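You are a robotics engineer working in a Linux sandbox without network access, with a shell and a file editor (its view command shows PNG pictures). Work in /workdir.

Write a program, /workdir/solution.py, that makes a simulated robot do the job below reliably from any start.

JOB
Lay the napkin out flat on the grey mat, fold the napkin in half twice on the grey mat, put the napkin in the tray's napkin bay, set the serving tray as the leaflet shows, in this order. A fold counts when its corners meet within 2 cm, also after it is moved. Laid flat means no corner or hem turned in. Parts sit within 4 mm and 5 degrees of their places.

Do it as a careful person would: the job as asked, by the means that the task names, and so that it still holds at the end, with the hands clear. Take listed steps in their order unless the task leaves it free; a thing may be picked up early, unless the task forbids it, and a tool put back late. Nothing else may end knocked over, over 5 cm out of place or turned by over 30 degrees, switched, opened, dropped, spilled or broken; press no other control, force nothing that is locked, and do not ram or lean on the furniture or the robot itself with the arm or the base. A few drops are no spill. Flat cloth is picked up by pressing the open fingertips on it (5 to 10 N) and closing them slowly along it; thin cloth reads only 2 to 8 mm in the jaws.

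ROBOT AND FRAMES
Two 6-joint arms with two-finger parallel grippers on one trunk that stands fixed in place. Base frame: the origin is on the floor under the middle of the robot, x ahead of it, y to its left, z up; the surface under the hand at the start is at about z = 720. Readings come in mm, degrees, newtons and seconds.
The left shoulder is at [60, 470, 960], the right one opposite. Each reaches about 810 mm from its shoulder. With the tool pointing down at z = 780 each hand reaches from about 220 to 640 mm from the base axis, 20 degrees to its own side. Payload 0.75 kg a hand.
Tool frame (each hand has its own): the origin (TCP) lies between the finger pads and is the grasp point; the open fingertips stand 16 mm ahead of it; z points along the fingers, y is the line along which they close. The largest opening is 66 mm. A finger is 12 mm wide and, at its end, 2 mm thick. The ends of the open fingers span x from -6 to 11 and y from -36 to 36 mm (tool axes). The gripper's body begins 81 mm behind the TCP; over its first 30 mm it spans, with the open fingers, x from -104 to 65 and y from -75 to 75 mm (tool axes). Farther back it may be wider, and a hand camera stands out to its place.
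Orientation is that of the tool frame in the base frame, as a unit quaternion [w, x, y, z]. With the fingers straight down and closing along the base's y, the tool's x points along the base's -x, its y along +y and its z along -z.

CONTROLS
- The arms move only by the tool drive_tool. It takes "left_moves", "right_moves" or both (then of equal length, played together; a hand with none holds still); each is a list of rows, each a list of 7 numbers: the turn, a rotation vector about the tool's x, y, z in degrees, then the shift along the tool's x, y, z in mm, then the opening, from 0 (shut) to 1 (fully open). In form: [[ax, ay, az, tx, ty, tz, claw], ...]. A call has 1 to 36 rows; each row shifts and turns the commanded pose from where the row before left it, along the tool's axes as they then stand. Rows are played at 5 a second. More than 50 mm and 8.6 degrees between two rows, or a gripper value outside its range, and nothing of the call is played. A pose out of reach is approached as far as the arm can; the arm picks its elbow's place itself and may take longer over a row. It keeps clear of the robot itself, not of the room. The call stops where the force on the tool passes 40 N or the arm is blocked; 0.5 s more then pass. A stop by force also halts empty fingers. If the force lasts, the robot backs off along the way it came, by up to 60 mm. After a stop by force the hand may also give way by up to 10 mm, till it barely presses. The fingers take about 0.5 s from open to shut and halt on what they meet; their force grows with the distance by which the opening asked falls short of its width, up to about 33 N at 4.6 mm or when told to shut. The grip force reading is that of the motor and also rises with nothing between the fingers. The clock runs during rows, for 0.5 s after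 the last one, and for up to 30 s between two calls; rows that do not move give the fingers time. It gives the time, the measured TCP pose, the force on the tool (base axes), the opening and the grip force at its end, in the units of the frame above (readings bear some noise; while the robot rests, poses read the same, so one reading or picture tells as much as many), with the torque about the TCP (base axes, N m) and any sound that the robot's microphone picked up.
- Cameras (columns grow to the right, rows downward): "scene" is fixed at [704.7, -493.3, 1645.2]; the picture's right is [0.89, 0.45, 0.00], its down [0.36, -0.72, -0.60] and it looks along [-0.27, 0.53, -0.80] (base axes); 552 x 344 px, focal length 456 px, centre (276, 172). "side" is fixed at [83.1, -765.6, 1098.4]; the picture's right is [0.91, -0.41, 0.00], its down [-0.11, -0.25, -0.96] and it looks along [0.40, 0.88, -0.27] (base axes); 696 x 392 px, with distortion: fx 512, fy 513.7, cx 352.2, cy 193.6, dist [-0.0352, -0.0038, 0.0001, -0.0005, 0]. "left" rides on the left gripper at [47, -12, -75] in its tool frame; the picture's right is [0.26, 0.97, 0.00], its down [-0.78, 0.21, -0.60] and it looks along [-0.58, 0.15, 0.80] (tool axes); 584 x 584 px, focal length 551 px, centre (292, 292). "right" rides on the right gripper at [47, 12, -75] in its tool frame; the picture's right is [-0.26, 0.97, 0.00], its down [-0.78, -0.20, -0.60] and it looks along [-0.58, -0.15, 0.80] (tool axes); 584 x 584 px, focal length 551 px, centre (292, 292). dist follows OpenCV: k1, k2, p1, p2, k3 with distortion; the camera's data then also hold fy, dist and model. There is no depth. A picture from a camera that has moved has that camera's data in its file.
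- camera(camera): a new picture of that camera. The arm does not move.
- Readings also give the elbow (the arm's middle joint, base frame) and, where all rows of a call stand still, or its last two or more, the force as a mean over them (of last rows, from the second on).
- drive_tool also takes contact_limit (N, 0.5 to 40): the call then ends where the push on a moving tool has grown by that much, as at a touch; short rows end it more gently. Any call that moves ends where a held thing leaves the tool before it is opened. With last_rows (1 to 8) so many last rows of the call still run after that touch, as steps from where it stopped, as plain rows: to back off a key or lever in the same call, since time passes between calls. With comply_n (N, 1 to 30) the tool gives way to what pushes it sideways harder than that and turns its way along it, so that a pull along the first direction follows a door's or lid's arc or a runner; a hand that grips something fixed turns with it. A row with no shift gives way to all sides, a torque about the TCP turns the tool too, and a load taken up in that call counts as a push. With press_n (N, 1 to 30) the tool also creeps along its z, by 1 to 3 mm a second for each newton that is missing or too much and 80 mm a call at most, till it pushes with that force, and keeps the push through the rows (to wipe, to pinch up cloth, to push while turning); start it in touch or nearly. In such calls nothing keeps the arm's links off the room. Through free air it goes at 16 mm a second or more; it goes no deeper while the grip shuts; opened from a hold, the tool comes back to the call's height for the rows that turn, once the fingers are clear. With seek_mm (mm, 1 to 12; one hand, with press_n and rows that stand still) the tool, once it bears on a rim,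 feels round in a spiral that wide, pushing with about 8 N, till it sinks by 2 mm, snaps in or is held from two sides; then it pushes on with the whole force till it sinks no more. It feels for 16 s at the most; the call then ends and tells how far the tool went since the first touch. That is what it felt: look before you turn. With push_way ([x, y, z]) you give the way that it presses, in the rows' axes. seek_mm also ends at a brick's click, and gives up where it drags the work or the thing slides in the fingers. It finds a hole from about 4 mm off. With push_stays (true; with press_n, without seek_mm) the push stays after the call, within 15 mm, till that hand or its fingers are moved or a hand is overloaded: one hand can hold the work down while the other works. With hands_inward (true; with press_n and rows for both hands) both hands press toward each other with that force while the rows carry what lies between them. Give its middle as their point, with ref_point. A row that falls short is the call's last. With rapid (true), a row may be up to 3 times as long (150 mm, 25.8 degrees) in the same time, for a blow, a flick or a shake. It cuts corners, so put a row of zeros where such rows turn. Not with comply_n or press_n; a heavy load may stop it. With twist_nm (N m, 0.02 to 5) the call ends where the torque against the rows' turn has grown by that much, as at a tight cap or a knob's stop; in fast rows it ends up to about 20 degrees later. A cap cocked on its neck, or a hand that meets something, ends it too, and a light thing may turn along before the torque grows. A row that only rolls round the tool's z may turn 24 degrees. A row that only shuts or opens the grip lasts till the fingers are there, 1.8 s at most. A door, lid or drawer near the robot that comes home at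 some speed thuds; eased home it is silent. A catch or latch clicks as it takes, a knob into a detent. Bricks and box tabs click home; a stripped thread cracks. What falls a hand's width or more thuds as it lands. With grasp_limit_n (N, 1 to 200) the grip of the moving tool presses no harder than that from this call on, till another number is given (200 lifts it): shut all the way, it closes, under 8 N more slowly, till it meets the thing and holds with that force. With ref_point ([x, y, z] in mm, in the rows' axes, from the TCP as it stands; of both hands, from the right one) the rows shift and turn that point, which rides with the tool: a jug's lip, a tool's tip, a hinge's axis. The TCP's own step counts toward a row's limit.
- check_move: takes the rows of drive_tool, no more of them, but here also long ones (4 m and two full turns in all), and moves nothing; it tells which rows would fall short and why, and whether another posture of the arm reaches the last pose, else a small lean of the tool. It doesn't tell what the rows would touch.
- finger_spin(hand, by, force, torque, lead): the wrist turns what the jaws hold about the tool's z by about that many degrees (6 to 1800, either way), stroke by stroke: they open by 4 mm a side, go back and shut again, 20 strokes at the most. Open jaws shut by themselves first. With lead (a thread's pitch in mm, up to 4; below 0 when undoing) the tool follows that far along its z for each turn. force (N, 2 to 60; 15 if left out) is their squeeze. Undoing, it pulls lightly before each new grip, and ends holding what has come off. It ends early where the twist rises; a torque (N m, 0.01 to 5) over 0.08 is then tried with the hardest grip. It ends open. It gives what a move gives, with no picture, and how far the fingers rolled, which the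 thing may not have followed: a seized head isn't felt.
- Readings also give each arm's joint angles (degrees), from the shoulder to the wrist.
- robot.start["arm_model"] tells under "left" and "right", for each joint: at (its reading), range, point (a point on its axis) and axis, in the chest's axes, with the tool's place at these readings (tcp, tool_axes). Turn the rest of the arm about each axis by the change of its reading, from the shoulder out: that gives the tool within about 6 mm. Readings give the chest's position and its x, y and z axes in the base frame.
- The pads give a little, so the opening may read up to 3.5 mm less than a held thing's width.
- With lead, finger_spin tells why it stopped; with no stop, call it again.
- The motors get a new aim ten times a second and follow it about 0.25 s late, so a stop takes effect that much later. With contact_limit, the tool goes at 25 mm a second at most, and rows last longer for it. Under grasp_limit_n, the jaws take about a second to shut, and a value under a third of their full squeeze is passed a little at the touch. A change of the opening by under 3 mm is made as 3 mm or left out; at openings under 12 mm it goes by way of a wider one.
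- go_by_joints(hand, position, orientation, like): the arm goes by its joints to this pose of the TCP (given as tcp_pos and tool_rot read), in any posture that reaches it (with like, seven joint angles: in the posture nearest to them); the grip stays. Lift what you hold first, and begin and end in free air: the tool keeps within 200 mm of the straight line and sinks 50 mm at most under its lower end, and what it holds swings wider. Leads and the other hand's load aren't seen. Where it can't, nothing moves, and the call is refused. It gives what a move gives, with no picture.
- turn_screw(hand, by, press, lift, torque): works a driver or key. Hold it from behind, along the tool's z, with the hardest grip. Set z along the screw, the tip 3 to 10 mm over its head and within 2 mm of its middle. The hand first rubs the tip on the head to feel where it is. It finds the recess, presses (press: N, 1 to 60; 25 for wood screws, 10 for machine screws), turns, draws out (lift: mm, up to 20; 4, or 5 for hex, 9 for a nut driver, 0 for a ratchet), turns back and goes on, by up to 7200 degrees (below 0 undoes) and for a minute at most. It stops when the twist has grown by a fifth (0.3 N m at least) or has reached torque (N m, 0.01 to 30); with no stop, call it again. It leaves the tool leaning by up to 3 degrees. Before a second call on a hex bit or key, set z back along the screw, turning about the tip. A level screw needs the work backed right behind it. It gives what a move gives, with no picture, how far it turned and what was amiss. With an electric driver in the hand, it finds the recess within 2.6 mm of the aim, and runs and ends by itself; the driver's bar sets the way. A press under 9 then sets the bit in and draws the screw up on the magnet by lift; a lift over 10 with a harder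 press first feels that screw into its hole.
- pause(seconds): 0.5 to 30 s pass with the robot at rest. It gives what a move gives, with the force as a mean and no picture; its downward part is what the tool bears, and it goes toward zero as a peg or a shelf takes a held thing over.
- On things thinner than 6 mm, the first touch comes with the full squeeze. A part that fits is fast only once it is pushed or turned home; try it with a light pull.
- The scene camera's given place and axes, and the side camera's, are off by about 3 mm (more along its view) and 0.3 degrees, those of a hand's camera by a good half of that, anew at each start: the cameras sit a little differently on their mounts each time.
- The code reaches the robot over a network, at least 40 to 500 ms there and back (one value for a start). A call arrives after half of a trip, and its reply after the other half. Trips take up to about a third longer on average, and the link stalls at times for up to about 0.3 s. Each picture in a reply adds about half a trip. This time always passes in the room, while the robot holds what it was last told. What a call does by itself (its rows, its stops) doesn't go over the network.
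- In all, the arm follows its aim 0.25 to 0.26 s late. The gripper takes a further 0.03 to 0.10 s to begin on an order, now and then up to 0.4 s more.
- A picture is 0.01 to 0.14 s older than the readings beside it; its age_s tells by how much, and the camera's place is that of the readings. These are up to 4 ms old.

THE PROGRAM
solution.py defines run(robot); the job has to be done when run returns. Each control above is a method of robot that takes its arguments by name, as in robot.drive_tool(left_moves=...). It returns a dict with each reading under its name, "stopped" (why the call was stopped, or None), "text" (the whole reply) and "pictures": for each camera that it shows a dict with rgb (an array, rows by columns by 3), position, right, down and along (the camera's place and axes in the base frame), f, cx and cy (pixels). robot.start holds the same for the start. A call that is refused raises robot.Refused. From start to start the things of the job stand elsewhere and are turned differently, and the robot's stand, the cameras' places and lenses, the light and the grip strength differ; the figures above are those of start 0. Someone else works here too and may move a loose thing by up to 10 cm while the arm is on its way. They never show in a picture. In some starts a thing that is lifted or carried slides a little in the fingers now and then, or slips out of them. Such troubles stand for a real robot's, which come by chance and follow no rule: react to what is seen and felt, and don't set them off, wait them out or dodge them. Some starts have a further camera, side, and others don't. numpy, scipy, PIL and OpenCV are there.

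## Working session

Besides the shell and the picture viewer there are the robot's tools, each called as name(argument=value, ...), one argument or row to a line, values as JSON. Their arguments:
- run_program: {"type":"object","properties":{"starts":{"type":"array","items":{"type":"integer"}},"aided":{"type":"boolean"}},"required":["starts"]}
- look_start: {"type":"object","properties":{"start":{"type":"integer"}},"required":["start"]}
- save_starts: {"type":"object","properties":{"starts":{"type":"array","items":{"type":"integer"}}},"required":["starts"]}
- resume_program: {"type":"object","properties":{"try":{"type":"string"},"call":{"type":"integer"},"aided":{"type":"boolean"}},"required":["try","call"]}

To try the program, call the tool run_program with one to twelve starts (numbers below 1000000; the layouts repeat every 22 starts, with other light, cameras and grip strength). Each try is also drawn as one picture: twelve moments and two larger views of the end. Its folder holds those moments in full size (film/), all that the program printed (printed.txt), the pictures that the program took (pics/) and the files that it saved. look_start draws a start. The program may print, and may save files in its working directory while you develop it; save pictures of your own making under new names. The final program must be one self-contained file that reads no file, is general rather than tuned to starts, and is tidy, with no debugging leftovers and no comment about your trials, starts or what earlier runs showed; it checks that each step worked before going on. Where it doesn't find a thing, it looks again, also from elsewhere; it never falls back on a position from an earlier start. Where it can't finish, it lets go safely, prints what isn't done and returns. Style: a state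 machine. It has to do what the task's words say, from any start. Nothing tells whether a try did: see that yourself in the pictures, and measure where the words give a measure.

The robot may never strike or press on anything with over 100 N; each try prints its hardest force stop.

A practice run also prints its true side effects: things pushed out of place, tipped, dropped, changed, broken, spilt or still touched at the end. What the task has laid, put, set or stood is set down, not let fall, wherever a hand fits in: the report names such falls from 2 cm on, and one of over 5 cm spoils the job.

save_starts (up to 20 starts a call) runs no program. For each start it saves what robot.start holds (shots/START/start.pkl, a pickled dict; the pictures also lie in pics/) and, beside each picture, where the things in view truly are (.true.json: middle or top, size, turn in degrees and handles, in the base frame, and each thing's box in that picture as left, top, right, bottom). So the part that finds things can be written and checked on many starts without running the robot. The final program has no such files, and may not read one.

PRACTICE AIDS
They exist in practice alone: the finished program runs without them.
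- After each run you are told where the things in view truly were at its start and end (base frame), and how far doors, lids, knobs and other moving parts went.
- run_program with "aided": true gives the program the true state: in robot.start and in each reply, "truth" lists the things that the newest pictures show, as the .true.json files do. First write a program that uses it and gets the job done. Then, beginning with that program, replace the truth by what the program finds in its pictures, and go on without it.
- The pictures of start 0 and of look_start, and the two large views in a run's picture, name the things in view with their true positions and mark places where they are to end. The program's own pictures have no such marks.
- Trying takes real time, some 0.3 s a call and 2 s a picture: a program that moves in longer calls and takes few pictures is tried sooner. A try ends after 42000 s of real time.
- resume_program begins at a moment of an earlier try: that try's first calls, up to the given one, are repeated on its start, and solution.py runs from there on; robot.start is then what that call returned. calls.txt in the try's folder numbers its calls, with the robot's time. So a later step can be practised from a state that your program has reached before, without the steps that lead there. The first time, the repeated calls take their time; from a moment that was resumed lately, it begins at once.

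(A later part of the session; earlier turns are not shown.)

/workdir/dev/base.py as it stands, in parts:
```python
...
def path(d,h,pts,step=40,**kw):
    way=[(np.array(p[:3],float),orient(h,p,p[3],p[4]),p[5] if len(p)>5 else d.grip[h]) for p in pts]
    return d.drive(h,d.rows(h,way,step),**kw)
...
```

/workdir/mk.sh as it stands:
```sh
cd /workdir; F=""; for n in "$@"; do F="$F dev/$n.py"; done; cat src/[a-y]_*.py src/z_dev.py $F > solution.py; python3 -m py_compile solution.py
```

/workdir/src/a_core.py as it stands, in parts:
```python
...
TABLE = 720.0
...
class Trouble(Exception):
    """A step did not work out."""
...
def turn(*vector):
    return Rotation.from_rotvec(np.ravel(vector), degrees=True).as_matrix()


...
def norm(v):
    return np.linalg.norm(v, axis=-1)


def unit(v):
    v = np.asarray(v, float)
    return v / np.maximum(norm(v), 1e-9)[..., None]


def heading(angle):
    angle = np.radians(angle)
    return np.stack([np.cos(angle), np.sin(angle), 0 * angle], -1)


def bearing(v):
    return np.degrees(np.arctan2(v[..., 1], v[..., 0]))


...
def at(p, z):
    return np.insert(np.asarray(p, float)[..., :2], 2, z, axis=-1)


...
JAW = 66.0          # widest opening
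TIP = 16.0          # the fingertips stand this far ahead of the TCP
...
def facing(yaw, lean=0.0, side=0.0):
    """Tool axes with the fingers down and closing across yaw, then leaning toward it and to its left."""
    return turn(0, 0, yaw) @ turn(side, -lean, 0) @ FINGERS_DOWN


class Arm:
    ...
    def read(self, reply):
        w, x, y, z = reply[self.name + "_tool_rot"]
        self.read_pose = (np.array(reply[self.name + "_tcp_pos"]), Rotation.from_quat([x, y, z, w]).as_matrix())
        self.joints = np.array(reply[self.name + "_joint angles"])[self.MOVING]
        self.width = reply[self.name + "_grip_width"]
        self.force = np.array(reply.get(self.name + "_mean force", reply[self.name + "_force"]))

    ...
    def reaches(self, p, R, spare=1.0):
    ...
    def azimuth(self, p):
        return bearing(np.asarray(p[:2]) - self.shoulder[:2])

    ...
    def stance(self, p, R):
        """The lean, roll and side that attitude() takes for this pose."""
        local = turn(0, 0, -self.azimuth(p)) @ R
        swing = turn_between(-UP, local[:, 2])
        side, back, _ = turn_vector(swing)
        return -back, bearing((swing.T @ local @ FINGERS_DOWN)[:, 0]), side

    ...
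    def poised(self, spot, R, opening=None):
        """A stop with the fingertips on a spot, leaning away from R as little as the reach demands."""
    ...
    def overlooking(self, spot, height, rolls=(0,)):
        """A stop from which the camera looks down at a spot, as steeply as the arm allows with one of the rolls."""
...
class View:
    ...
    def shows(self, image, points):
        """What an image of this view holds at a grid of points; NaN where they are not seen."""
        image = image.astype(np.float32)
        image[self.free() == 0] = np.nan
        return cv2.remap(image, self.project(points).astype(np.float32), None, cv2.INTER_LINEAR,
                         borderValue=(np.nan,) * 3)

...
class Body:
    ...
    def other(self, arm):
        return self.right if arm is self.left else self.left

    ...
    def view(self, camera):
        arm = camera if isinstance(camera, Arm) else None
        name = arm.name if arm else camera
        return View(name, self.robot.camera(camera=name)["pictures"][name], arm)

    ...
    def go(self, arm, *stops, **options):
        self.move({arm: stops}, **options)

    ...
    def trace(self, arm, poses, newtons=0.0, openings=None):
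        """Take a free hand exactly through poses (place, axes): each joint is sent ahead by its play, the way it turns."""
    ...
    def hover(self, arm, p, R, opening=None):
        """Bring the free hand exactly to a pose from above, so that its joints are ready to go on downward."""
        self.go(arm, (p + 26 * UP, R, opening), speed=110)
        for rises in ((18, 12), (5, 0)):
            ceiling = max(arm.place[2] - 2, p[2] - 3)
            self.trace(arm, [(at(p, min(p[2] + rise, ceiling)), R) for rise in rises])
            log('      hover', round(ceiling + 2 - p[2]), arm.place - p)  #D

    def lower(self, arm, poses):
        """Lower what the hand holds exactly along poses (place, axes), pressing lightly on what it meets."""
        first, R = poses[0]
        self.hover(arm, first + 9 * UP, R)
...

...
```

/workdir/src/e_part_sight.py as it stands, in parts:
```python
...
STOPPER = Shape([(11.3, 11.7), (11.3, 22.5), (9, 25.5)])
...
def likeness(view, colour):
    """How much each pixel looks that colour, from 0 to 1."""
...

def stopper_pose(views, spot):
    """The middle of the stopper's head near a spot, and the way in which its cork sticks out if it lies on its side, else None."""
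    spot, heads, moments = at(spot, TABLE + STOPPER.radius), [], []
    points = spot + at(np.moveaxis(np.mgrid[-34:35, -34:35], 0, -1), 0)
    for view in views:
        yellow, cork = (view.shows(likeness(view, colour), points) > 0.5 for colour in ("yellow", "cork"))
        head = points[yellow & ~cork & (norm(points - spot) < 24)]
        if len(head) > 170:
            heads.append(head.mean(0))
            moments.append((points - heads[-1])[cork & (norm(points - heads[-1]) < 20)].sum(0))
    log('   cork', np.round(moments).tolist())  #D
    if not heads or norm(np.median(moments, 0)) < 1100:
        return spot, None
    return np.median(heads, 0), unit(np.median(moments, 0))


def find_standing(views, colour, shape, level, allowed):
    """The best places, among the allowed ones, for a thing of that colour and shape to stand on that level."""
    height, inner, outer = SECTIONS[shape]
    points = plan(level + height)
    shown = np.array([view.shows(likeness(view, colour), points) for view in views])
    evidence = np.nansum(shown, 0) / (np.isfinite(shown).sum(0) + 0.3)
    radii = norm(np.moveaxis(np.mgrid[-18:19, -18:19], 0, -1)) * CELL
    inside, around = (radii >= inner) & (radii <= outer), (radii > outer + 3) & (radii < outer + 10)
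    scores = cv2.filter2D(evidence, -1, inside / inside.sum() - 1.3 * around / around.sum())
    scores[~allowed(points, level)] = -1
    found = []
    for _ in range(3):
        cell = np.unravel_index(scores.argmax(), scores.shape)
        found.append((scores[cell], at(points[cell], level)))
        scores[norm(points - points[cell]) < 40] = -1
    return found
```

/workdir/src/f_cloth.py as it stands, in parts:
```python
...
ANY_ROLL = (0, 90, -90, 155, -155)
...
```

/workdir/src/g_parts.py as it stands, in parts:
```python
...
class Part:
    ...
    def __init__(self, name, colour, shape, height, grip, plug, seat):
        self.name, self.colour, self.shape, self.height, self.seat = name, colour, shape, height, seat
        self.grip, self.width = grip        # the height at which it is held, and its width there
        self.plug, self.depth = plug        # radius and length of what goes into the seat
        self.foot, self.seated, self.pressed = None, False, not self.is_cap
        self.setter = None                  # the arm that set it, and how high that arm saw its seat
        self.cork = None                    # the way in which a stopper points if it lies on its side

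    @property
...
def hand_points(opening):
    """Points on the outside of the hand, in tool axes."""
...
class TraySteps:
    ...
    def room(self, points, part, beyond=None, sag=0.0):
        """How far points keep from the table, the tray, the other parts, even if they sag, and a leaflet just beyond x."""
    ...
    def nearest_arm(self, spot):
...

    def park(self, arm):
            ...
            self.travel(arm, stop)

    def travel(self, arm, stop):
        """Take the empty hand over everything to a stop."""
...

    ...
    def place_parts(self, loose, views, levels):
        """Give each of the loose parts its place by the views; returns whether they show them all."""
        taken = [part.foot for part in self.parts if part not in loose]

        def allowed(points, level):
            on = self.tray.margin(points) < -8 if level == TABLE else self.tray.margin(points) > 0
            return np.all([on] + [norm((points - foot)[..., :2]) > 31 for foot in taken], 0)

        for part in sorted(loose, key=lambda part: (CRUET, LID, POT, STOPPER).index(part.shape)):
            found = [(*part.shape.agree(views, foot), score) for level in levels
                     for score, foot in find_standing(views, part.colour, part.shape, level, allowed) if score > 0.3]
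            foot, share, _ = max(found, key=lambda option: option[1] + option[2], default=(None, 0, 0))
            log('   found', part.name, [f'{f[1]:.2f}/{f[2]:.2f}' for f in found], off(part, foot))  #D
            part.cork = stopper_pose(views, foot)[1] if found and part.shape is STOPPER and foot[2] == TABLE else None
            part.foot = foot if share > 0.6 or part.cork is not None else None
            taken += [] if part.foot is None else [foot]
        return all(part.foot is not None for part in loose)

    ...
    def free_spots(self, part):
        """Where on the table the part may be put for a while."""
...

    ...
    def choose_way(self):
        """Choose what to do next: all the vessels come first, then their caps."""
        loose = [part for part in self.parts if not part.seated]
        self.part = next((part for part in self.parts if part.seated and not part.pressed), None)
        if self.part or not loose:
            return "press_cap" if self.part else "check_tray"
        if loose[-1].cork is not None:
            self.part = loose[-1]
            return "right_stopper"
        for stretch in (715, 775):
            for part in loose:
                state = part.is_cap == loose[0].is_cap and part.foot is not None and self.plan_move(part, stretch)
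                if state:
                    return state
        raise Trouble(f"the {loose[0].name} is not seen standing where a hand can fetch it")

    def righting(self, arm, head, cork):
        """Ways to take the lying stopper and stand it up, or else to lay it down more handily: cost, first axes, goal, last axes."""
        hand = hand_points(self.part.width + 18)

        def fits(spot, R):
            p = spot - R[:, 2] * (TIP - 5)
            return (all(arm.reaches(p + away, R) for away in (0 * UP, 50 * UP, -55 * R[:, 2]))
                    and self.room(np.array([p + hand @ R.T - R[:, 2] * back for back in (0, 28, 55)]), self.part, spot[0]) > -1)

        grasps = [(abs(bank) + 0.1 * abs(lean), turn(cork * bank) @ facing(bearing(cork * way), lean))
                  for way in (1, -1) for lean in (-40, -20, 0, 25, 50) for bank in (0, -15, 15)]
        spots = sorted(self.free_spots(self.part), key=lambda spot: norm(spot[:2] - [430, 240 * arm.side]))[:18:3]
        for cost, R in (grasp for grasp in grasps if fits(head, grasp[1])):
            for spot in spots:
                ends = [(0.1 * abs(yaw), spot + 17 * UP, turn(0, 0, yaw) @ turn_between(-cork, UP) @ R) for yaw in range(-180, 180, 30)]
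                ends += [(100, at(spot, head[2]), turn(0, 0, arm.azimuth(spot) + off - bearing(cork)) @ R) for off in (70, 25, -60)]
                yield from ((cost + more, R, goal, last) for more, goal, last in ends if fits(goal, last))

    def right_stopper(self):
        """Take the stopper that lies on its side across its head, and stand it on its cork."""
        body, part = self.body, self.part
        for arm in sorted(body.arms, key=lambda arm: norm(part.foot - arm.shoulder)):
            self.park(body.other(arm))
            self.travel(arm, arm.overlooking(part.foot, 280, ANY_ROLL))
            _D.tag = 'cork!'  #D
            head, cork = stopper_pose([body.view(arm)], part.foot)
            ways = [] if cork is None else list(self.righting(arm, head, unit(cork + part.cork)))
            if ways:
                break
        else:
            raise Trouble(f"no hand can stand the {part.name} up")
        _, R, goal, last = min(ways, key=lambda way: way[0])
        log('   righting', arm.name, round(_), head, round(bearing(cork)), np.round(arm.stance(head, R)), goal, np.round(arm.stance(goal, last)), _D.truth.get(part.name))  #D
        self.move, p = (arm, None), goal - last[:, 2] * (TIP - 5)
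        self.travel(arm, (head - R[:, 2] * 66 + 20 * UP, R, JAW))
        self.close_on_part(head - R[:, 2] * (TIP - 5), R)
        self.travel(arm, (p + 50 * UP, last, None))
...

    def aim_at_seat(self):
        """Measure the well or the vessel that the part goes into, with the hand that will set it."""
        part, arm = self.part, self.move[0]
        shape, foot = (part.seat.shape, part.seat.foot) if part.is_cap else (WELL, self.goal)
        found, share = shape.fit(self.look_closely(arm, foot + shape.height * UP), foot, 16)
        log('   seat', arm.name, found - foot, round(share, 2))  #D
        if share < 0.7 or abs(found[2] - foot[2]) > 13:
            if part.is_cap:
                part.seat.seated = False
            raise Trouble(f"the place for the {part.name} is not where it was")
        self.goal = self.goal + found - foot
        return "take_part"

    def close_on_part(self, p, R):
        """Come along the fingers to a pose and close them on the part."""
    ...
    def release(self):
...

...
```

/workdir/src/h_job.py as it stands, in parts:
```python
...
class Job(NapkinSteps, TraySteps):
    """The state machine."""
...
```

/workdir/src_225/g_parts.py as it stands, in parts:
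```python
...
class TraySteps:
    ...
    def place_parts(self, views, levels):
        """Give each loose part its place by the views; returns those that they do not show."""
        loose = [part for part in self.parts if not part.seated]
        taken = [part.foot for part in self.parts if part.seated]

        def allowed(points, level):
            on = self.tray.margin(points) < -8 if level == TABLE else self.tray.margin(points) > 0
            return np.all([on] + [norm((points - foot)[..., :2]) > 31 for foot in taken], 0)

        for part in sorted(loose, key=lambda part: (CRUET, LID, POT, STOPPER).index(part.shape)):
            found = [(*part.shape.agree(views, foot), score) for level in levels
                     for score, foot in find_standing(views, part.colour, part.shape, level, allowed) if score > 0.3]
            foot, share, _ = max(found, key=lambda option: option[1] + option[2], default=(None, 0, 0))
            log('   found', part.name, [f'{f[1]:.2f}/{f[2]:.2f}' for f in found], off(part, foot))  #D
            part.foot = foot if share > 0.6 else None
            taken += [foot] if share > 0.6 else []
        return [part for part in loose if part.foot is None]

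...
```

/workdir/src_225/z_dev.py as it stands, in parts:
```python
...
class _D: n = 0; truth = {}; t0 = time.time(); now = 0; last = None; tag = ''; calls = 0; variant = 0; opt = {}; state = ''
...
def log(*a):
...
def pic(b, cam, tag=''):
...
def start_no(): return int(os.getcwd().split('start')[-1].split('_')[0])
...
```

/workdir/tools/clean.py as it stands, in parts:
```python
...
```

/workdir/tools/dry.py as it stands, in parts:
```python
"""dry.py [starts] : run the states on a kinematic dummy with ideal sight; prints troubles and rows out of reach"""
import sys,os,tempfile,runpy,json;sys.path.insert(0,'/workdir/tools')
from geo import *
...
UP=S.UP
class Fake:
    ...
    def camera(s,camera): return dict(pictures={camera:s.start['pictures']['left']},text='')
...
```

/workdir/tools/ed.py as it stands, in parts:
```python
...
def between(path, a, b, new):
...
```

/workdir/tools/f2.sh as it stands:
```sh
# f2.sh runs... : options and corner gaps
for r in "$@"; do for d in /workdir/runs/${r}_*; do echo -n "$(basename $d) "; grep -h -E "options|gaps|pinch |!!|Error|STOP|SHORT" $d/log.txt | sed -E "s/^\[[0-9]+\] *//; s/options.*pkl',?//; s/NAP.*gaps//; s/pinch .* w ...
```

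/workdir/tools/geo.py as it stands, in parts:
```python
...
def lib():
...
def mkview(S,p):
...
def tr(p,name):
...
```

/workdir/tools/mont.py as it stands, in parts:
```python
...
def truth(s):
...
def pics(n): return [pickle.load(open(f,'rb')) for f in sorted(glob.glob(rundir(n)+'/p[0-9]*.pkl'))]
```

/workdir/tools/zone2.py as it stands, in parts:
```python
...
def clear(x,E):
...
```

run_program(
  starts=[440,443,450,452,458],
  aided=true,
)

```text
start 440: the program ran to its end; ended at 701 s after 374 calls; force stops 0; side effects: none; picture: runs/226_start440/film.png
truly, at the start (base frame, mm): napkin middle [333.0, 119.0, 747.0], its own corners [[267.0, 235.0, 727.0], [263.0, 62.0, 727.0], [325.0, 111.0, 797.0], [442.0, 194.0, 727.0]], 21% lying open; grey mat top [468.0, 520.0, 720.0], turned -90.0 degrees; tray's napkin bay top [324.0, 128.0, 726.0], turned -102.0 degrees; serving tray middle [363.0, 120.0, 730.0], turned -102.0 degrees; oil cruet middle [547.0, -129.0, 767.0], turned -163.0 degrees; yellow stopper middle [545.0, -200.0, 733.0], turned -137.0 degrees; salt pot middle [290.0, -90.0, 743.0], turned 93.0 degrees; blue lid middle [442.0, -228.0, 732.0], turned -61.0 degrees; oregano pot middle [417.0, -126.0, 743.0], turned -5.0 degrees; green lid middle [299.0, -188.0, 732.0], turned -81.0 degrees; pepper pot middle [219.0, -120.0, 743.0], turned 157.0 degrees; black lid middle [228.0, -198.0, 732.0], turned -110.0 degrees; caper jar middle [393.0, -375.0, 753.0], turned -90.0 degrees; olive oil tin middle [262.0, -375.0, 740.0], turned 0.0 degrees; sea salt box middle [483.0, -370.0, 740.0], turned -86.0 degrees; tray leaflet middle [732.0, -8.0, 853.0], turned -90.0 degrees
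truly, at the end (base frame, mm): napkin middle [333.0, 119.0, 747.0], its own corners [[267.0, 235.0, 727.0], [263.0, 62.0, 727.0], [325.0, 111.0, 797.0], [442.0, 194.0, 727.0]], 21% lying open; grey mat top [468.0, 520.0, 720.0], turned -90.0 degrees; tray's napkin bay top [324.0, 128.0, 726.0], turned -102.0 degrees; serving tray middle [363.0, 120.0, 730.0], turned -102.0 degrees; oil cruet middle [547.0, -129.0, 767.0], turned -163.0 degrees; yellow stopper middle [503.0, -164.0, 731.0], turned -148.0 degrees; salt pot middle [290.0, -90.0, 743.0], turned 93.0 degrees; blue lid middle [442.0, -228.0, 732.0], turned -61.0 degrees; oregano pot middle [417.0, -126.0, 743.0], turned -5.0 degrees; green lid middle [299.0, -188.0, 732.0], turned -81.0 degrees; pepper pot middle [219.0, -120.0, 743.0], turned 157.0 degrees; black lid middle [228.0, -198.0, 732.0], turned -110.0 degrees; caper jar middle [393.0, -375.0, 753.0], turned -90.0 degrees; olive oil tin middle [262.0, -375.0, 740.0], turned 0.0 degrees; brown carton left wall middle [318.0, -540.0, 728.0], turned to 2.0 degrees (shut 90.0, open 0.0); brown carton left top flap middle [400.0, -540.0, 728.0], turned to 0.0 degrees (shut 90.0, open 0.0)
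truly, parts that move: brown carton left wall turns from 90 (shut) to 0 (open) degrees: 2 at the start, 2 to 2 on the way, 2 at the end; brown carton left bottom flap turns from 90 (shut) to 0 (open) degrees: 0 at the start, 0 to 0 on the way, 0 at the end; brown carton left top flap turns from 90 (shut) to 0 (open) degrees: 0 at the start, 0 to 0 on the way, 0 at the end
147 s, right_stopper: no hand can stand the yellow stopper up
192 s, right_stopper: no hand can stand the yellow stopper up
236 s, right_stopper: no hand can stand the yellow stopper up
281 s, right_stopper: no hand can stand the yellow stopper up
326 s, right_stopper: no hand can stand the yellow stopper up
371 s, right_stopper: no hand can stand the yellow stopper up
415 s, right_stopper: no hand can stand the yellow stopper up
460 s, right_stopper: no hand can stand the yellow stopper up
505 s, right_stopper: no hand can stand the yellow stopper up
550 s, right_stopper: no hand can stand the yellow stopper up
595 s, right_stopper: no hand can stand the yellow stopper up
640 s, right_stopper: no hand can stand the yellow stopper up
684 s, right_stopper: no hand can stand the yellow stopper up
Not done: the napkin does not lie folded in its bay.
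Not done: the salt pot is not in its place.
Not done: the oregano pot is not in its place.
Not done: the pepper pot is not in its place.
Not done: the oil cruet is not in its place.
Not done: the blue lid is not in its place.
Not done: the green lid is not in its place.
Not done: the black lid is not in its place.
Not done: the yellow stopper is not in its place.

start 443: the program ran to its end; ended at 629 s after 352 calls; force stops 0; side effects: none; picture: runs/226_start443/film.png
truly, at the start (base frame, mm): napkin middle [459.0, -84.0, 747.0], its own corners [[380.0, 24.0, 727.0], [396.0, -148.0, 727.0], [452.0, -93.0, 797.0], [559.0, 3.0, 727.0]], 21% lying open; grey mat top [568.0, 320.0, 720.0], turned -90.0 degrees; serving tray middle [489.0, -79.0, 730.0], turned -96.0 degrees; oil cruet middle [654.0, -321.0, 767.0], turned 137.0 degrees; yellow stopper middle [579.0, -371.0, 733.0], turned 22.0 degrees; salt pot middle [600.0, -454.0, 743.0], turned -26.0 degrees; blue lid middle [311.0, -444.0, 732.0], turned -86.0 degrees; oregano pot middle [477.0, -413.0, 743.0], turned -38.0 degrees; green lid middle [394.0, -305.0, 732.0], turned 136.0 degrees; pepper pot middle [315.0, -332.0, 743.0], turned -85.0 degrees; black lid middle [547.0, -305.0, 732.0], turned 19.0 degrees; olive oil tin middle [362.0, -575.0, 740.0], turned 0.0 degrees; caper jar middle [493.0, -575.0, 753.0], turned -90.0 degrees; sea salt box middle [583.0, -570.0, 740.0], turned -86.0 degrees
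truly, at the end (base frame, mm): napkin middle [460.0, -84.0, 747.0], its own corners [[380.0, 24.0, 727.0], [396.0, -148.0, 727.0], [453.0, -93.0, 797.0], [559.0, 3.0, 727.0]], 21% lying open; grey mat top [568.0, 320.0, 720.0], turned -90.0 degrees; tray's napkin bay top [449.0, -75.0, 726.0], turned -96.0 degrees; serving tray middle [489.0, -79.0, 730.0], turned -96.0 degrees; oil cruet middle [654.0, -321.0, 767.0], turned 137.0 degrees; yellow stopper middle [272.0, -225.0, 731.0], turned -112.0 degrees; salt pot middle [600.0, -454.0, 743.0], turned -26.0 degrees; blue lid middle [311.0, -444.0, 732.0], turned -86.0 degrees; oregano pot middle [477.0, -413.0, 743.0], turned -38.0 degrees; green lid middle [394.0, -305.0, 732.0], turned 136.0 degrees; pepper pot middle [315.0, -332.0, 743.0], turned -85.0 degrees; black lid middle [547.0, -305.0, 732.0], turned 19.0 degrees; olive oil tin middle [362.0, -575.0, 740.0], turned 0.0 degrees; caper jar middle [493.0, -575.0, 753.0], turned -90.0 degrees; sea salt box middle [583.0, -570.0, 740.0], turned -86.0 degrees
truly, parts that move: brown carton left wall turns from 90 (shut) to 0 (open) degrees: 2 at the start, 2 to 2 on the way, 2 at the end; brown carton left bottom flap turns from 90 (shut) to 0 (open) degrees: 0 at the start, 0 to 0 on the way, 0 at the end
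144 s, right_stopper: the left camera cannot look at [ 587. -363.  720.]
181 s, right_stopper: the left camera cannot look at [ 587. -364.  720.]
219 s, right_stopper: the left camera cannot look at [ 587. -364.  720.]
257 s, right_stopper: the left camera cannot look at [ 587. -364.  720.]
294 s, right_stopper: the left camera cannot look at [ 587. -364.  720.]
331 s, right_stopper: the left camera cannot look at [ 587. -363.  720.]
369 s, right_stopper: the left camera cannot look at [ 587. -364.  720.]
407 s, right_stopper: the left camera cannot look at [ 587. -363.  720.]
Not done: the napkin does not lie folded in its bay.
Not done: the salt pot is not in its place.
Not done: the oregano pot is not in its place.
Not done: the pepper pot is not in its place.
Not done: the oil cruet is not in its place.
Not done: the blue lid is not in its place.
Not done: the green lid is not in its place.
Not done: the black lid is not in its place.
Not done: the yellow stopper is not in its place.

start 450: the program ran to its end; ended at 651 s after 402 calls; force stops 0; side effects: none; picture: runs/226_start450/film.png
truly, at the start (base frame, mm): napkin middle [393.0, 200.0, 747.0], its own corners [[318.0, 310.0, 727.0], [327.0, 138.0, 727.0], [386.0, 191.0, 797.0], [496.0, 282.0, 727.0]], 21% lying open; grey mat top [518.0, 570.0, 720.0], turned -90.0 degrees; serving tray middle [423.0, 203.0, 730.0], turned -98.0 degrees; oil cruet middle [350.0, -143.0, 767.0], turned 151.0 degrees; yellow stopper middle [411.0, -47.0, 733.0], turned -2.0 degrees; salt pot middle [269.0, -73.0, 743.0], turned 100.0 degrees; blue lid middle [573.0, -166.0, 732.0], turned -26.0 degrees; oregano pot middle [427.0, -177.0, 743.0], turned 14.0 degrees; green lid middle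 [478.0, -9.0, 732.0], turned 55.0 degrees; pepper pot middle [255.0, -151.0, 743.0], turned -120.0 degrees; black lid middle [566.0, -64.0, 732.0], turned -8.0 degrees; olive oil tin middle [312.0, -325.0, 740.0], turned 0.0 degrees; caper jar middle [443.0, -325.0, 753.0], turned -90.0 degrees; sea salt box middle [533.0, -320.0, 740.0], turned -86.0 degrees
truly, at the end (base frame, mm): napkin middle [393.0, 200.0, 747.0], its own corners [[318.0, 310.0, 727.0], [327.0, 138.0, 727.0], [386.0, 191.0, 797.0], [496.0, 282.0, 727.0]], 21% lying open; grey mat top [518.0, 570.0, 720.0], turned -90.0 degrees; tray's napkin bay top [384.0, 209.0, 726.0], turned -98.0 degrees; serving tray middle [423.0, 203.0, 730.0], turned -98.0 degrees; oil cruet middle [350.0, -143.0, 767.0], turned 151.0 degrees; yellow stopper middle [499.0, -118.0, 731.0], turned -159.0 degrees; salt pot middle [269.0, -73.0, 743.0], turned 100.0 degrees; blue lid middle [573.0, -166.0, 732.0], turned -26.0 degrees; oregano pot middle [427.0, -177.0, 743.0], turned 14.0 degrees; green lid middle [478.0, -9.0, 732.0], turned 55.0 degrees; pepper pot middle [255.0, -151.0, 743.0], turned -120.0 degrees; black lid middle [566.0, -64.0, 732.0], turned -8.0 degrees; olive oil tin middle [312.0, -325.0, 740.0], turned 0.0 degrees; brown carton left wall middle [368.0, -490.0, 728.0], turned to 2.0 degrees (shut 90.0, open 0.0); caper jar middle [443.0, -325.0, 753.0], turned -90.0 degrees; brown carton left top flap middle [450.0, -490.0, 728.0], turned to 0.0 degrees (shut 90.0, open 0.0)
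truly, parts that move: brown carton left bottom flap turns from 90 (shut) to 0 (open) degrees: 0 at the start, 0 to 0 on the way, 0 at the end; brown carton left wall turns from 90 (shut) to 0 (open) degrees: 2 at the start, 2 to 2 on the way, 2 at the end; brown carton left top flap turns from 90 (shut) to 0 (open) degrees: 0 at the start, 0 to 0 on the way, 0 at the end; brown carton front bottom flap turns from 90 (shut) to 0 (open) degrees: 0 at the start, 0 to 0 on the way, 0 at the end
223 s, right_stopper: no hand can stand the yellow stopper up
262 s, right_stopper: no hand can stand the yellow stopper up
302 s, right_stopper: no hand can stand the yellow stopper up
341 s, right_stopper: no hand can stand the yellow stopper up
380 s, right_stopper: no hand can stand the yellow stopper up
420 s, right_stopper: no hand can stand the yellow stopper up
468 s, right_stopper: stopped in row 4 (right hand): the held thing left the tool; the commanded pose is now the measured one
509 s, right_stopper: no hand can stand the yellow stopper up
550 s, right_stopper: no hand can stand the yellow stopper up
590 s, right_stopper: no hand can stand the yellow stopper up
638 s, right_stopper: stopped in row 4 (right hand): the held thing left the tool; the commanded pose is now the measured one
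Not done: the napkin does not lie folded in its bay.
Not done: the salt pot is not in its place.
Not done: the oregano pot is not in its place.
Not done: the pepper pot is not in its place.
Not done: the oil cruet is not in its place.
Not done: the blue lid is not in its place.
Not done: the green lid is not in its place.
Not done: the black lid is not in its place.
Not done: the yellow stopper is not in its place.

start 452: the program ran to its end; ended at 659 s after 348 calls; force stops 0; side effects: none; picture: runs/226_start452/film.png
truly, at the start (base frame, mm): napkin middle [470.0, -55.0, 747.0], its own corners [[391.0, 53.0, 727.0], [407.0, -119.0, 727.0], [463.0, -64.0, 797.0], [570.0, 32.0, 727.0]], 21% lying open; grey mat top [568.0, 320.0, 720.0], turned -90.0 degrees; tray's napkin bay top [460.0, -47.0, 726.0], turned -96.0 degrees; serving tray middle [500.0, -51.0, 730.0], turned -96.0 degrees; oil cruet middle [653.0, -349.0, 767.0], turned -63.0 degrees; yellow stopper middle [638.0, -283.0, 733.0], turned 119.0 degrees; salt pot middle [502.0, -270.0, 743.0], turned -93.0 degrees; blue lid middle [487.0, -378.0, 732.0], turned 43.0 degrees; oregano pot middle [422.0, -300.0, 743.0], turned -60.0 degrees; green lid middle [396.0, -407.0, 732.0], turned -133.0 degrees; pepper pot middle [310.0, -297.0, 743.0], turned 149.0 degrees; black lid middle [301.0, -384.0, 732.0], turned -100.0 degrees; caper jar middle [493.0, -575.0, 753.0], turned -90.0 degrees; olive oil tin middle [362.0, -575.0, 740.0], turned 0.0 degrees; sea salt box middle [583.0, -570.0, 740.0], turned -86.0 degrees
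truly, at the end (base frame, mm): napkin middle [470.0, -55.0, 747.0], its own corners [[391.0, 53.0, 727.0], [407.0, -119.0, 727.0], [463.0, -64.0, 797.0], [570.0, 32.0, 727.0]], 21% lying open; grey mat top [568.0, 320.0, 720.0], turned -90.0 degrees; tray's napkin bay top [460.0, -47.0, 726.0], turned -96.0 degrees; serving tray middle [500.0, -51.0, 730.0], turned -96.0 degrees; oil cruet middle [653.0, -349.0, 767.0], turned -63.0 degrees; yellow stopper middle [660.0, -275.0, 731.0], turned 109.0 degrees; salt pot middle [502.0, -270.0, 743.0], turned -93.0 degrees; blue lid middle [487.0, -378.0, 732.0], turned 43.0 degrees; oregano pot middle [422.0, -300.0, 743.0], turned -60.0 degrees; green lid middle [396.0, -407.0, 732.0], turned -133.0 degrees; pepper pot middle [310.0, -297.0, 743.0], turned 149.0 degrees; black lid middle [301.0, -384.0, 732.0], turned -100.0 degrees; olive oil tin middle [362.0, -575.0, 740.0], turned 0.0 degrees; caper jar middle [493.0, -575.0, 753.0], turned -90.0 degrees; brown carton left bottom flap middle [335.0, -740.0, 728.0], turned to 0.0 degrees (shut 90.0, open 0.0); sea salt box middle [583.0, -570.0, 740.0], turned -86.0 degrees
truly, parts that move: brown carton left bottom flap turns from 90 (shut) to 0 (open) degrees: 0 at the start, 0 to 0 on the way, 0 at the end; brown carton left wall turns from 90 (shut) to 0 (open) degrees: 2 at the start, 2 to 2 on the way, 2 at the end
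150 s, right_stopper: the left camera cannot look at [ 668. -267.  720.]
192 s, right_stopper: the left camera cannot look at [ 669. -267.  720.]
233 s, right_stopper: the left camera cannot look at [ 669. -267.  720.]
274 s, right_stopper: the left camera cannot look at [ 669. -267.  720.]
316 s, right_stopper: the left camera cannot look at [ 669. -267.  720.]
357 s, right_stopper: the left camera cannot look at [ 669. -267.  720.]
398 s, right_stopper: the left camera cannot look at [ 669. -267.  720.]
440 s, right_stopper: the left camera cannot look at [ 669. -267.  720.]
482 s, right_stopper: the left camera cannot look at [ 669. -267.  720.]
523 s, right_stopper: the left camera cannot look at [ 669. -267.  720.]
564 s, right_stopper: the left camera cannot look at [ 669. -267.  720.]
606 s, right_stopper: the left camera cannot look at [ 669. -267.  720.]
648 s, right_stopper: the left camera cannot look at [ 669. -266.  720.]
Not done: the napkin does not lie folded in its bay.
Not done: the salt pot is not in its place.
Not done: the oregano pot is not in its place.
Not done: the pepper pot is not in its place.
Not done: the oil cruet is not in its place.
Not done: the blue lid is not in its place.
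Not done: the green lid is not in its place.
Not done: the black lid is not in its place.
Not done: the yellow stopper is not in its place.

start 458: the program ran to its end; ended at 192 s after 128 calls; force stops 1, the hardest at 40 N; side effects: none; picture: runs/226_start458/film.png
truly, at the start (base frame, mm): napkin middle [352.0, 164.0, 747.0], its own corners [[247.0, 246.0, 727.0], [307.0, 85.0, 727.0], [347.0, 153.0, 797.0], [425.0, 273.0, 727.0]], 21% lying open; grey mat top [468.0, 520.0, 720.0], turned -90.0 degrees; serving tray middle [379.0, 176.0, 730.0], turned -81.0 degrees; oil cruet middle [503.0, -117.0, 767.0], turned -167.0 degrees; yellow stopper middle [572.0, -83.0, 733.0], turned -58.0 degrees; salt pot middle [423.0, -111.0, 743.0], turned 78.0 degrees; blue lid middle [464.0, -202.0, 732.0], turned -100.0 degrees; oregano pot middle [335.0, -60.0, 743.0], turned 7.0 degrees; green lid middle [235.0, -243.0, 732.0], turned 81.0 degrees; pepper pot middle [321.0, -173.0, 743.0], turned -131.0 degrees; black lid middle [209.0, -98.0, 732.0], turned -131.0 degrees; caper jar middle [393.0, -375.0, 753.0], turned -90.0 degrees; olive oil tin middle [262.0, -375.0, 740.0], turned 0.0 degrees; tray leaflet middle [704.0, -18.0, 853.0], turned -89.0 degrees; sea salt box middle [483.0, -370.0, 740.0], turned -86.0 degrees
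truly, at the end (base frame, mm): napkin middle [352.0, 164.0, 747.0], its own corners [[247.0, 246.0, 727.0], [307.0, 85.0, 727.0], [347.0, 153.0, 797.0], [425.0, 273.0, 727.0]], 21% lying open; grey mat top [468.0, 520.0, 720.0], turned -90.0 degrees; tray's napkin bay top [339.0, 169.0, 726.0], turned -81.0 degrees; serving tray middle [379.0, 176.0, 730.0], turned -81.0 degrees; oil cruet middle [502.0, -118.0, 767.0], turned -167.0 degrees; yellow stopper middle [563.0, -69.0, 731.0], turned -59.0 degrees; salt pot middle [423.0, -111.0, 743.0], turned 78.0 degrees; blue lid middle [464.0, -202.0, 732.0], turned -100.0 degrees; oregano pot middle [335.0, -60.0, 743.0], turned 7.0 degrees; green lid middle [235.0, -243.0, 732.0], turned 81.0 degrees; pepper pot middle [321.0, -173.0, 743.0], turned -131.0 degrees; black lid middle [209.0, -98.0, 732.0], turned -131.0 degrees; olive oil tin middle [262.0, -375.0, 740.0], turned 0.0 degrees; caper jar middle [393.0, -375.0, 753.0], turned -90.0 degrees; brown carton left wall middle [318.0, -540.0, 728.0], turned to 2.0 degrees (shut 90.0, open 0.0); brown carton left bottom flap middle [236.0, -540.0, 728.0], turned to 0.0 degrees (shut 90.0, open 0.0)
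truly, parts that move: brown carton left bottom flap turns from 90 (shut) to 0 (open) degrees: 0 at the start, 0 to 0 on the way, 0 at the end; brown carton left wall turns from 90 (shut) to 0 (open) degrees: 2 at the start, 2 to 2 on the way, 2 at the end; brown carton left top flap turns from 90 (shut) to 0 (open) degrees: 0 at the start, 0 to 0 on the way, 0 at the end
Not done: the napkin does not lie folded in its bay.
Not done: the salt pot is not in its place.
Not done: the oregano pot is not in its place.
Not done: the pepper pot is not in its place.
Not done: the oil cruet is not in its place.
Not done: the blue lid is not in its place.
Not done: the green lid is not in its place.
Not done: the black lid is not in its place.
Not done: the yellow stopper is not in its place.
```

```bash
cd /workdir; for s in 440 443 450 458; do echo "## $s"; grep -E "righting|stood|grasp w|found yellow|!! (r|c)|   cork" runs/226_start$s/log.txt | sed -E "s/\{'name.*'centre': (\[[^]]*\]).*'tilt': ([0-9]+).*/\1 t\2/; s/, 0\.0\]/]/g; s/\.0//g" | cut -c1-140 | awk -v s=$s '(s==440&&NR<9)||(s==443&&/righting|stood|grasp/)||(s==450&&(/righting|stood|grasp/||NR<15))||(s==458&&NR<9)'; done
```

```text
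## 440
[49]    found yellow stopper ['0.97/0.79', '-0.10/0.53', '0.21/0.34'] [-3.9 -4.4  0. ]
[49]    cork [[0, 0], [0, 0], [0, 0]]
[75]    found yellow stopper ['0.76/0.65', '-0.10/0.56', '0.20/0.34'] [-6.  -4.9  2. ]
[75]    cork [[838, -1562], [1113, -1896], [990, -1740], [920, -1655]]
[77]    cork [[1039, -1701]]
[80]    cork [[882, -1472]]
[80] !! right_stopper no hand can stand the yellow stopper up
[99]    found yellow stopper ['0.85/0.66', '-0.10/0.56', '0.20/0.34'] [-8. -2.  2.]
## 443
[253]    righting right 102 [ 592.7 -362.6  731.3] -148 [  19. -161.    6.] [ 276.  -245.   731.3] [-10. -60.  17.] [592, -363, 731] t66
[261]    grasp w 21.1 [1.8 0.7 1.1]
[267]    stood [284, -243, 731] t67
## 450
[49]    found yellow stopper ['0.97/0.82', '0.78/0.50'] [0.6 1.5 0. ]
[49]    cork [[0, 0], [0, 0], [0, 0], [0, 0]]
[75]    found yellow stopper ['0.90/0.69', '0.82/0.49'] [-0.8 -3.   2. ]
[75]    cork [[568, 538], [843, 787], [894, 852], [779, 723], [580, 552]]
[101]    found yellow stopper ['0.92/0.66', '0.78/0.49'] [-3.2 -1.7  2. ]
[101]    cork [[1133, 1029], [958, 898], [844, 697], [501, 535]]
[103]    cork [[924, 917]]
[103]    righting right 100 [ 416.8 -112.2  731.3] 45 [-0. -2.  0.] [ 490.  -128.   731.3] [-0. 70.  0.] [421, -111, 731] t93
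[110]    grasp w 20.8 [ 0.8  0.2 -1.1]
[116]    stood [488, -122, 731] t94
[138]    found yellow stopper ['0.81/0.67', '-0.10/0.53'] [-2.  -1.7  2. ]
[138]    cork [[-537, 1330], [-442, 1252], [-612, 1706], [-383, 976, -0]]
[140]    cork [[-339, 1011]]
[143]    cork [[-440, 1239]]
[284]    righting right 7 [ 492.4 -124.9  731.3] 110 [  13. -108.   38.] [460. -98. 737.] [  6. -83. -50.] [490, -121, 731] t93
[291]    grasp w 19.5 [6.6 3.4 9.3]
[387]    righting right 7 [ 497.9 -123.2  731.3] 109 [  13. -110.   38.] [460. -98. 737.] [  5. -84. -50.] [496, -120, 731] t93
[394]    grasp w 20 [5.4 2.5 8.1]
## 458
[49]    found yellow stopper ['0.97/0.72', '0.53/0.34'] [7.  7.5 0. ]
[49]    cork [[0, 0], [0, 0], [0, 0], [-203, -137, -0]]
[75]    found yellow stopper ['0.97/0.75', '0.51/0.35'] [5.5 7.  0. ]
[75]    cork [[0, 0], [0, 0], [-43, -29]]
[101]    found yellow stopper ['0.94/0.45', '0.47/0.33'] [ 0.  -0.5  2. ]
[101]    cork [[0, 0], [-91, -39], [-239, -117, -0], [174, -377, -0]]
[127]    found yellow stopper ['0.96/0.71', '0.42/0.34'] [2.5 3.  2. ]
[127]    cork [[8, 13], [0, 0], [-428, -329], [-35, -146]]
```

```bash
cd /workdir; python3 - <<'E'
import sys;sys.path.insert(0,'/workdir/tools'); from ed import *
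between(E,'def stopper_pose','def find_standing','''def stopper_pose(view, spot):
    """The middle of the stopper's head near a spot, and the way in which its cork sticks out if it lies on its side, else None."""
    spot = at(spot, TABLE + STOPPER.radius)
    points = spot + at(np.moveaxis(np.mgrid[-34:35, -34:35], 0, -1), 0)
    yellow, cork = (view.shows(likeness(view, colour), points) > 0.5 for colour in ("yellow", "cork"))
    yellow &= ~cork & (norm(points - spot) < 24)
    if yellow.sum() < 170:
        return spot, None
    head = points[yellow].mean(0)
    moment = (points - head)[cork & (norm(points - head) < 20)].sum(0)
    log('   cork', moment, 'slant', (view.eye - head)[:2] / (view.eye - head)[2])  #D
    # Seen on a slant, a standing stopper shows some cork toward the camera.
    return head, unit(moment) if norm(moment - 700 * at(unit(view.eye - head), 0)) > 620 else None


''')
sub(G,'''        self.cork = None                    # the way in which a stopper points if it lies on its side
''','')
sub(G,'''            part.cork = stopper_pose(views, foot)[1] if found and part.shape is STOPPER and foot[2] == TABLE else None
            part.foot = foot if share > 0.6 or part.cork is not None else None
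            taken += [] if part.foot is None else [foot]
''','''            part.foot = foot if share > 0.6 else None
            taken += [foot] if share > 0.6 else []
''')
between(G,'        if loose[-1].cork is not None:','        for stretch in (715','''        if loose[0].shape is STOPPER and loose[0].foot is not None and loose[0].foot[2] < TABLE + 10:
            self.part, arm = loose[0], self.nearest_arm(loose[0].foot)
            self.park(self.body.other(arm))
            self.travel(arm, arm.overlooking(self.part.foot, 280, ANY_ROLL))
            _D.tag = 'cork!'  #D
            self.toppled = stopper_pose(self.body.view(arm), self.part.foot)
            if self.toppled[1] is not None:
                return "right_stopper"
''')
between(G,'    def righting(','    def aim_at_seat','''    def righting(self, arm, head, cork):
        """Ways to take the lying stopper and stand it up, or else to lay it down more handily: cost, arm, first axes, goal, last axes."""
        hand, upward = hand_points(self.part.width + 18), turn(np.cross(UP, cork) * 80)

        def fits(spot, R):
            p = spot - R[:, 2] * (TIP - 5)
            return (all(arm.reaches(p + away, R) for away in (0 * UP, 50 * UP, -55 * R[:, 2]))
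                    and self.room(np.array([p + hand @ R.T - R[:, 2] * back for back in (0, 28, 55)]), self.part, spot[0], 10) > -1)

        grasps = [(abs(bank) + 0.1 * abs(lean - 15), turn(cork * bank) @ facing(bearing(cork * way), lean))
                  for way in (1, -1) for lean in (-32, -15, 0, 25, 48) for bank in (0, -12, 12, -20, 20)]
        spots = sorted(self.free_spots(self.part), key=lambda spot: norm(spot[:2] - [430, 240 * arm.side]))[:18:3]
        for cost, R in (grasp for grasp in grasps if fits(head, grasp[1])):
            for spot in spots:
                ends = [(0.1 * abs(yaw), spot + 17 * UP, turn(0, 0, yaw) @ upward @ R) for yaw in range(-180, 180, 30)]
                ends += [(100, at(spot, head[2]), turn(0, 0, arm.azimuth(spot) + off - bearing(cork)) @ R) for off in (25, 70, -60)]
                yield from ((cost + more, arm, R, goal, last) for more, goal, last in ends if fits(goal, last))

    def right_stopper(self):
        """Take the stopper that lies on its side across its head, and stand it on its cork."""
        head, ways = self.toppled[0], [way for arm in self.body.arms for way in self.righting(arm, *self.toppled)]
        if not ways:
            raise Trouble(f"no hand can stand the {self.part.name} up")
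        _, arm, R, goal, last = min(ways, key=lambda way: way[0] + 50 * (way[1] is not self.nearest_arm(head)))
        log('   righting', arm.name, round(_), head, round(bearing(self.toppled[1])), np.round(arm.stance(head, R)), goal, np.round(arm.stance(goal, last)), _D.truth.get(self.part.name))  #D
        self.move, p = (arm, None), goal - last[:, 2] * (TIP - 5)
        self.park(self.body.other(arm))
        self.travel(arm, (head - R[:, 2] * 66, R, JAW))
        self.close_on_part(head - R[:, 2] * (TIP - 5), R)
        self.travel(arm, (p + 50 * UP, last, None))
        self.body.lower(arm, [(p + rise * UP, last) for rise in (2, 0, -2)])
        pic(self.body, arm, 'stood'); log('   stood', _D.truth.get(self.part.name))  #D
        self.release()
        return "find_parts"

''')
E
cat > dev/k.py <<'E'
_choose = Job.choose_way
def knock(self):
    """dev: topple the stopper once"""
    part = self.parts[-1]
    if getattr(self, 'knocks', 0) or part.foot is None or not all(p.seated for p in self.parts[:-1]): return _choose(self)
    self.knocks = 1
    b, arm = self.body, self.right
    self.park(self.left)
    way = heading(start_no() * 77 + 130)
    spot = part.foot + 17 * UP
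    self.travel(arm, arm.poised(spot - way * 26 + 50 * UP, facing(arm.azimuth(spot), 10), 4))
    p, R, _ = arm.poised(spot - way * 26, facing(arm.azimuth(spot), 15))
    b.hover(arm, p, R)
    b.trace(arm, [(p + way * run, R) for run in np.arange(4, 30, 2)])
    b.go(arm, (arm.place + 80 * UP, None, JAW))
    return 'find_parts'
if "start" in os.getcwd() and 440 <= start_no() < 880: Job.choose_way = knock
E
sh mk.sh main x k; cd tools; python3 dry.py "[3]" '{"until":"find_parts","check_strip":99,"check_square":99,"check_bay":99}' 2>&1 | tail -8; python3 - <<'E'
from geo import *
S=lib();out=[];S.log=lambda *a:out.append(a);n=[0,0,0,0]
for r in ['226','214','225']:
  for d in sorted(glob.glob(f'/workdir/runs/{r}_start*')):
    no=int(d.split('start')[1])
    if '== find_parts' not in open(d+'/log.txt').read(): continue
    s=''
    for p in [p for p in pics(f'{r}:{no}') if p['tag'] in('parts!','cork!')][:22]:
        t=tr(p,'yellow stopper')
        if not t: continue
        out.clear();V=mkview(S,p);h,w=S.stopper_pose(V,np.array(t['centre']))
        if out and S.norm(out[-1][3])<0.75:
            n[2*(t['tilt']>30)+(w is not None)]+=1
            if (t['tilt']>30)!=(w is not None): print(r,no,p['tag'],t['tilt'],out[-1][1][:2],out[-1][3])
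print(n)
E
```

```text
start 3
    hand_over_hem body low left 742 [520.6 110.4 701.5]
    pinch_hem body low left 738 [605.4 437.6 686. ]
    fold_first body low left 713 [603.3 437.3 661.1]
    take_end body low left 740 [447.6 165.9 735.3]
    stow body low left 739 [485.9 347.9 743.5]
    time 694
226 458 parts! 93 [0. 0.] [-0.47 -0.21]
226 458 parts! 93 [-128.22  -54.35] [-0.35 -0.38]
226 458 parts! 93 [-225.84 -110.16] [-0.53 -0.42]
226 458 parts! 93 [ 162.53 -384.34] [-0.7  -0.25]
226 458 parts! 66 [0. 0.] [-0.49 -0.24]
226 458 parts! 66 [0. 0.] [-0.38 -0.41]
226 458 parts! 66 [-395.61 -303.59] [-0.54 -0.43]
[74, 0, 7, 50]
```

```bash
cd /workdir; echo '{"all":{"real":5400,"check_square":24},"queue":[]}' > plan.json; sh mk.sh main x k; python3 tools/clean.py /tmp/c.py && wc /tmp/c.py
```

```text
2441 lines
  2441  16650 133173 /tmp/c.py
```

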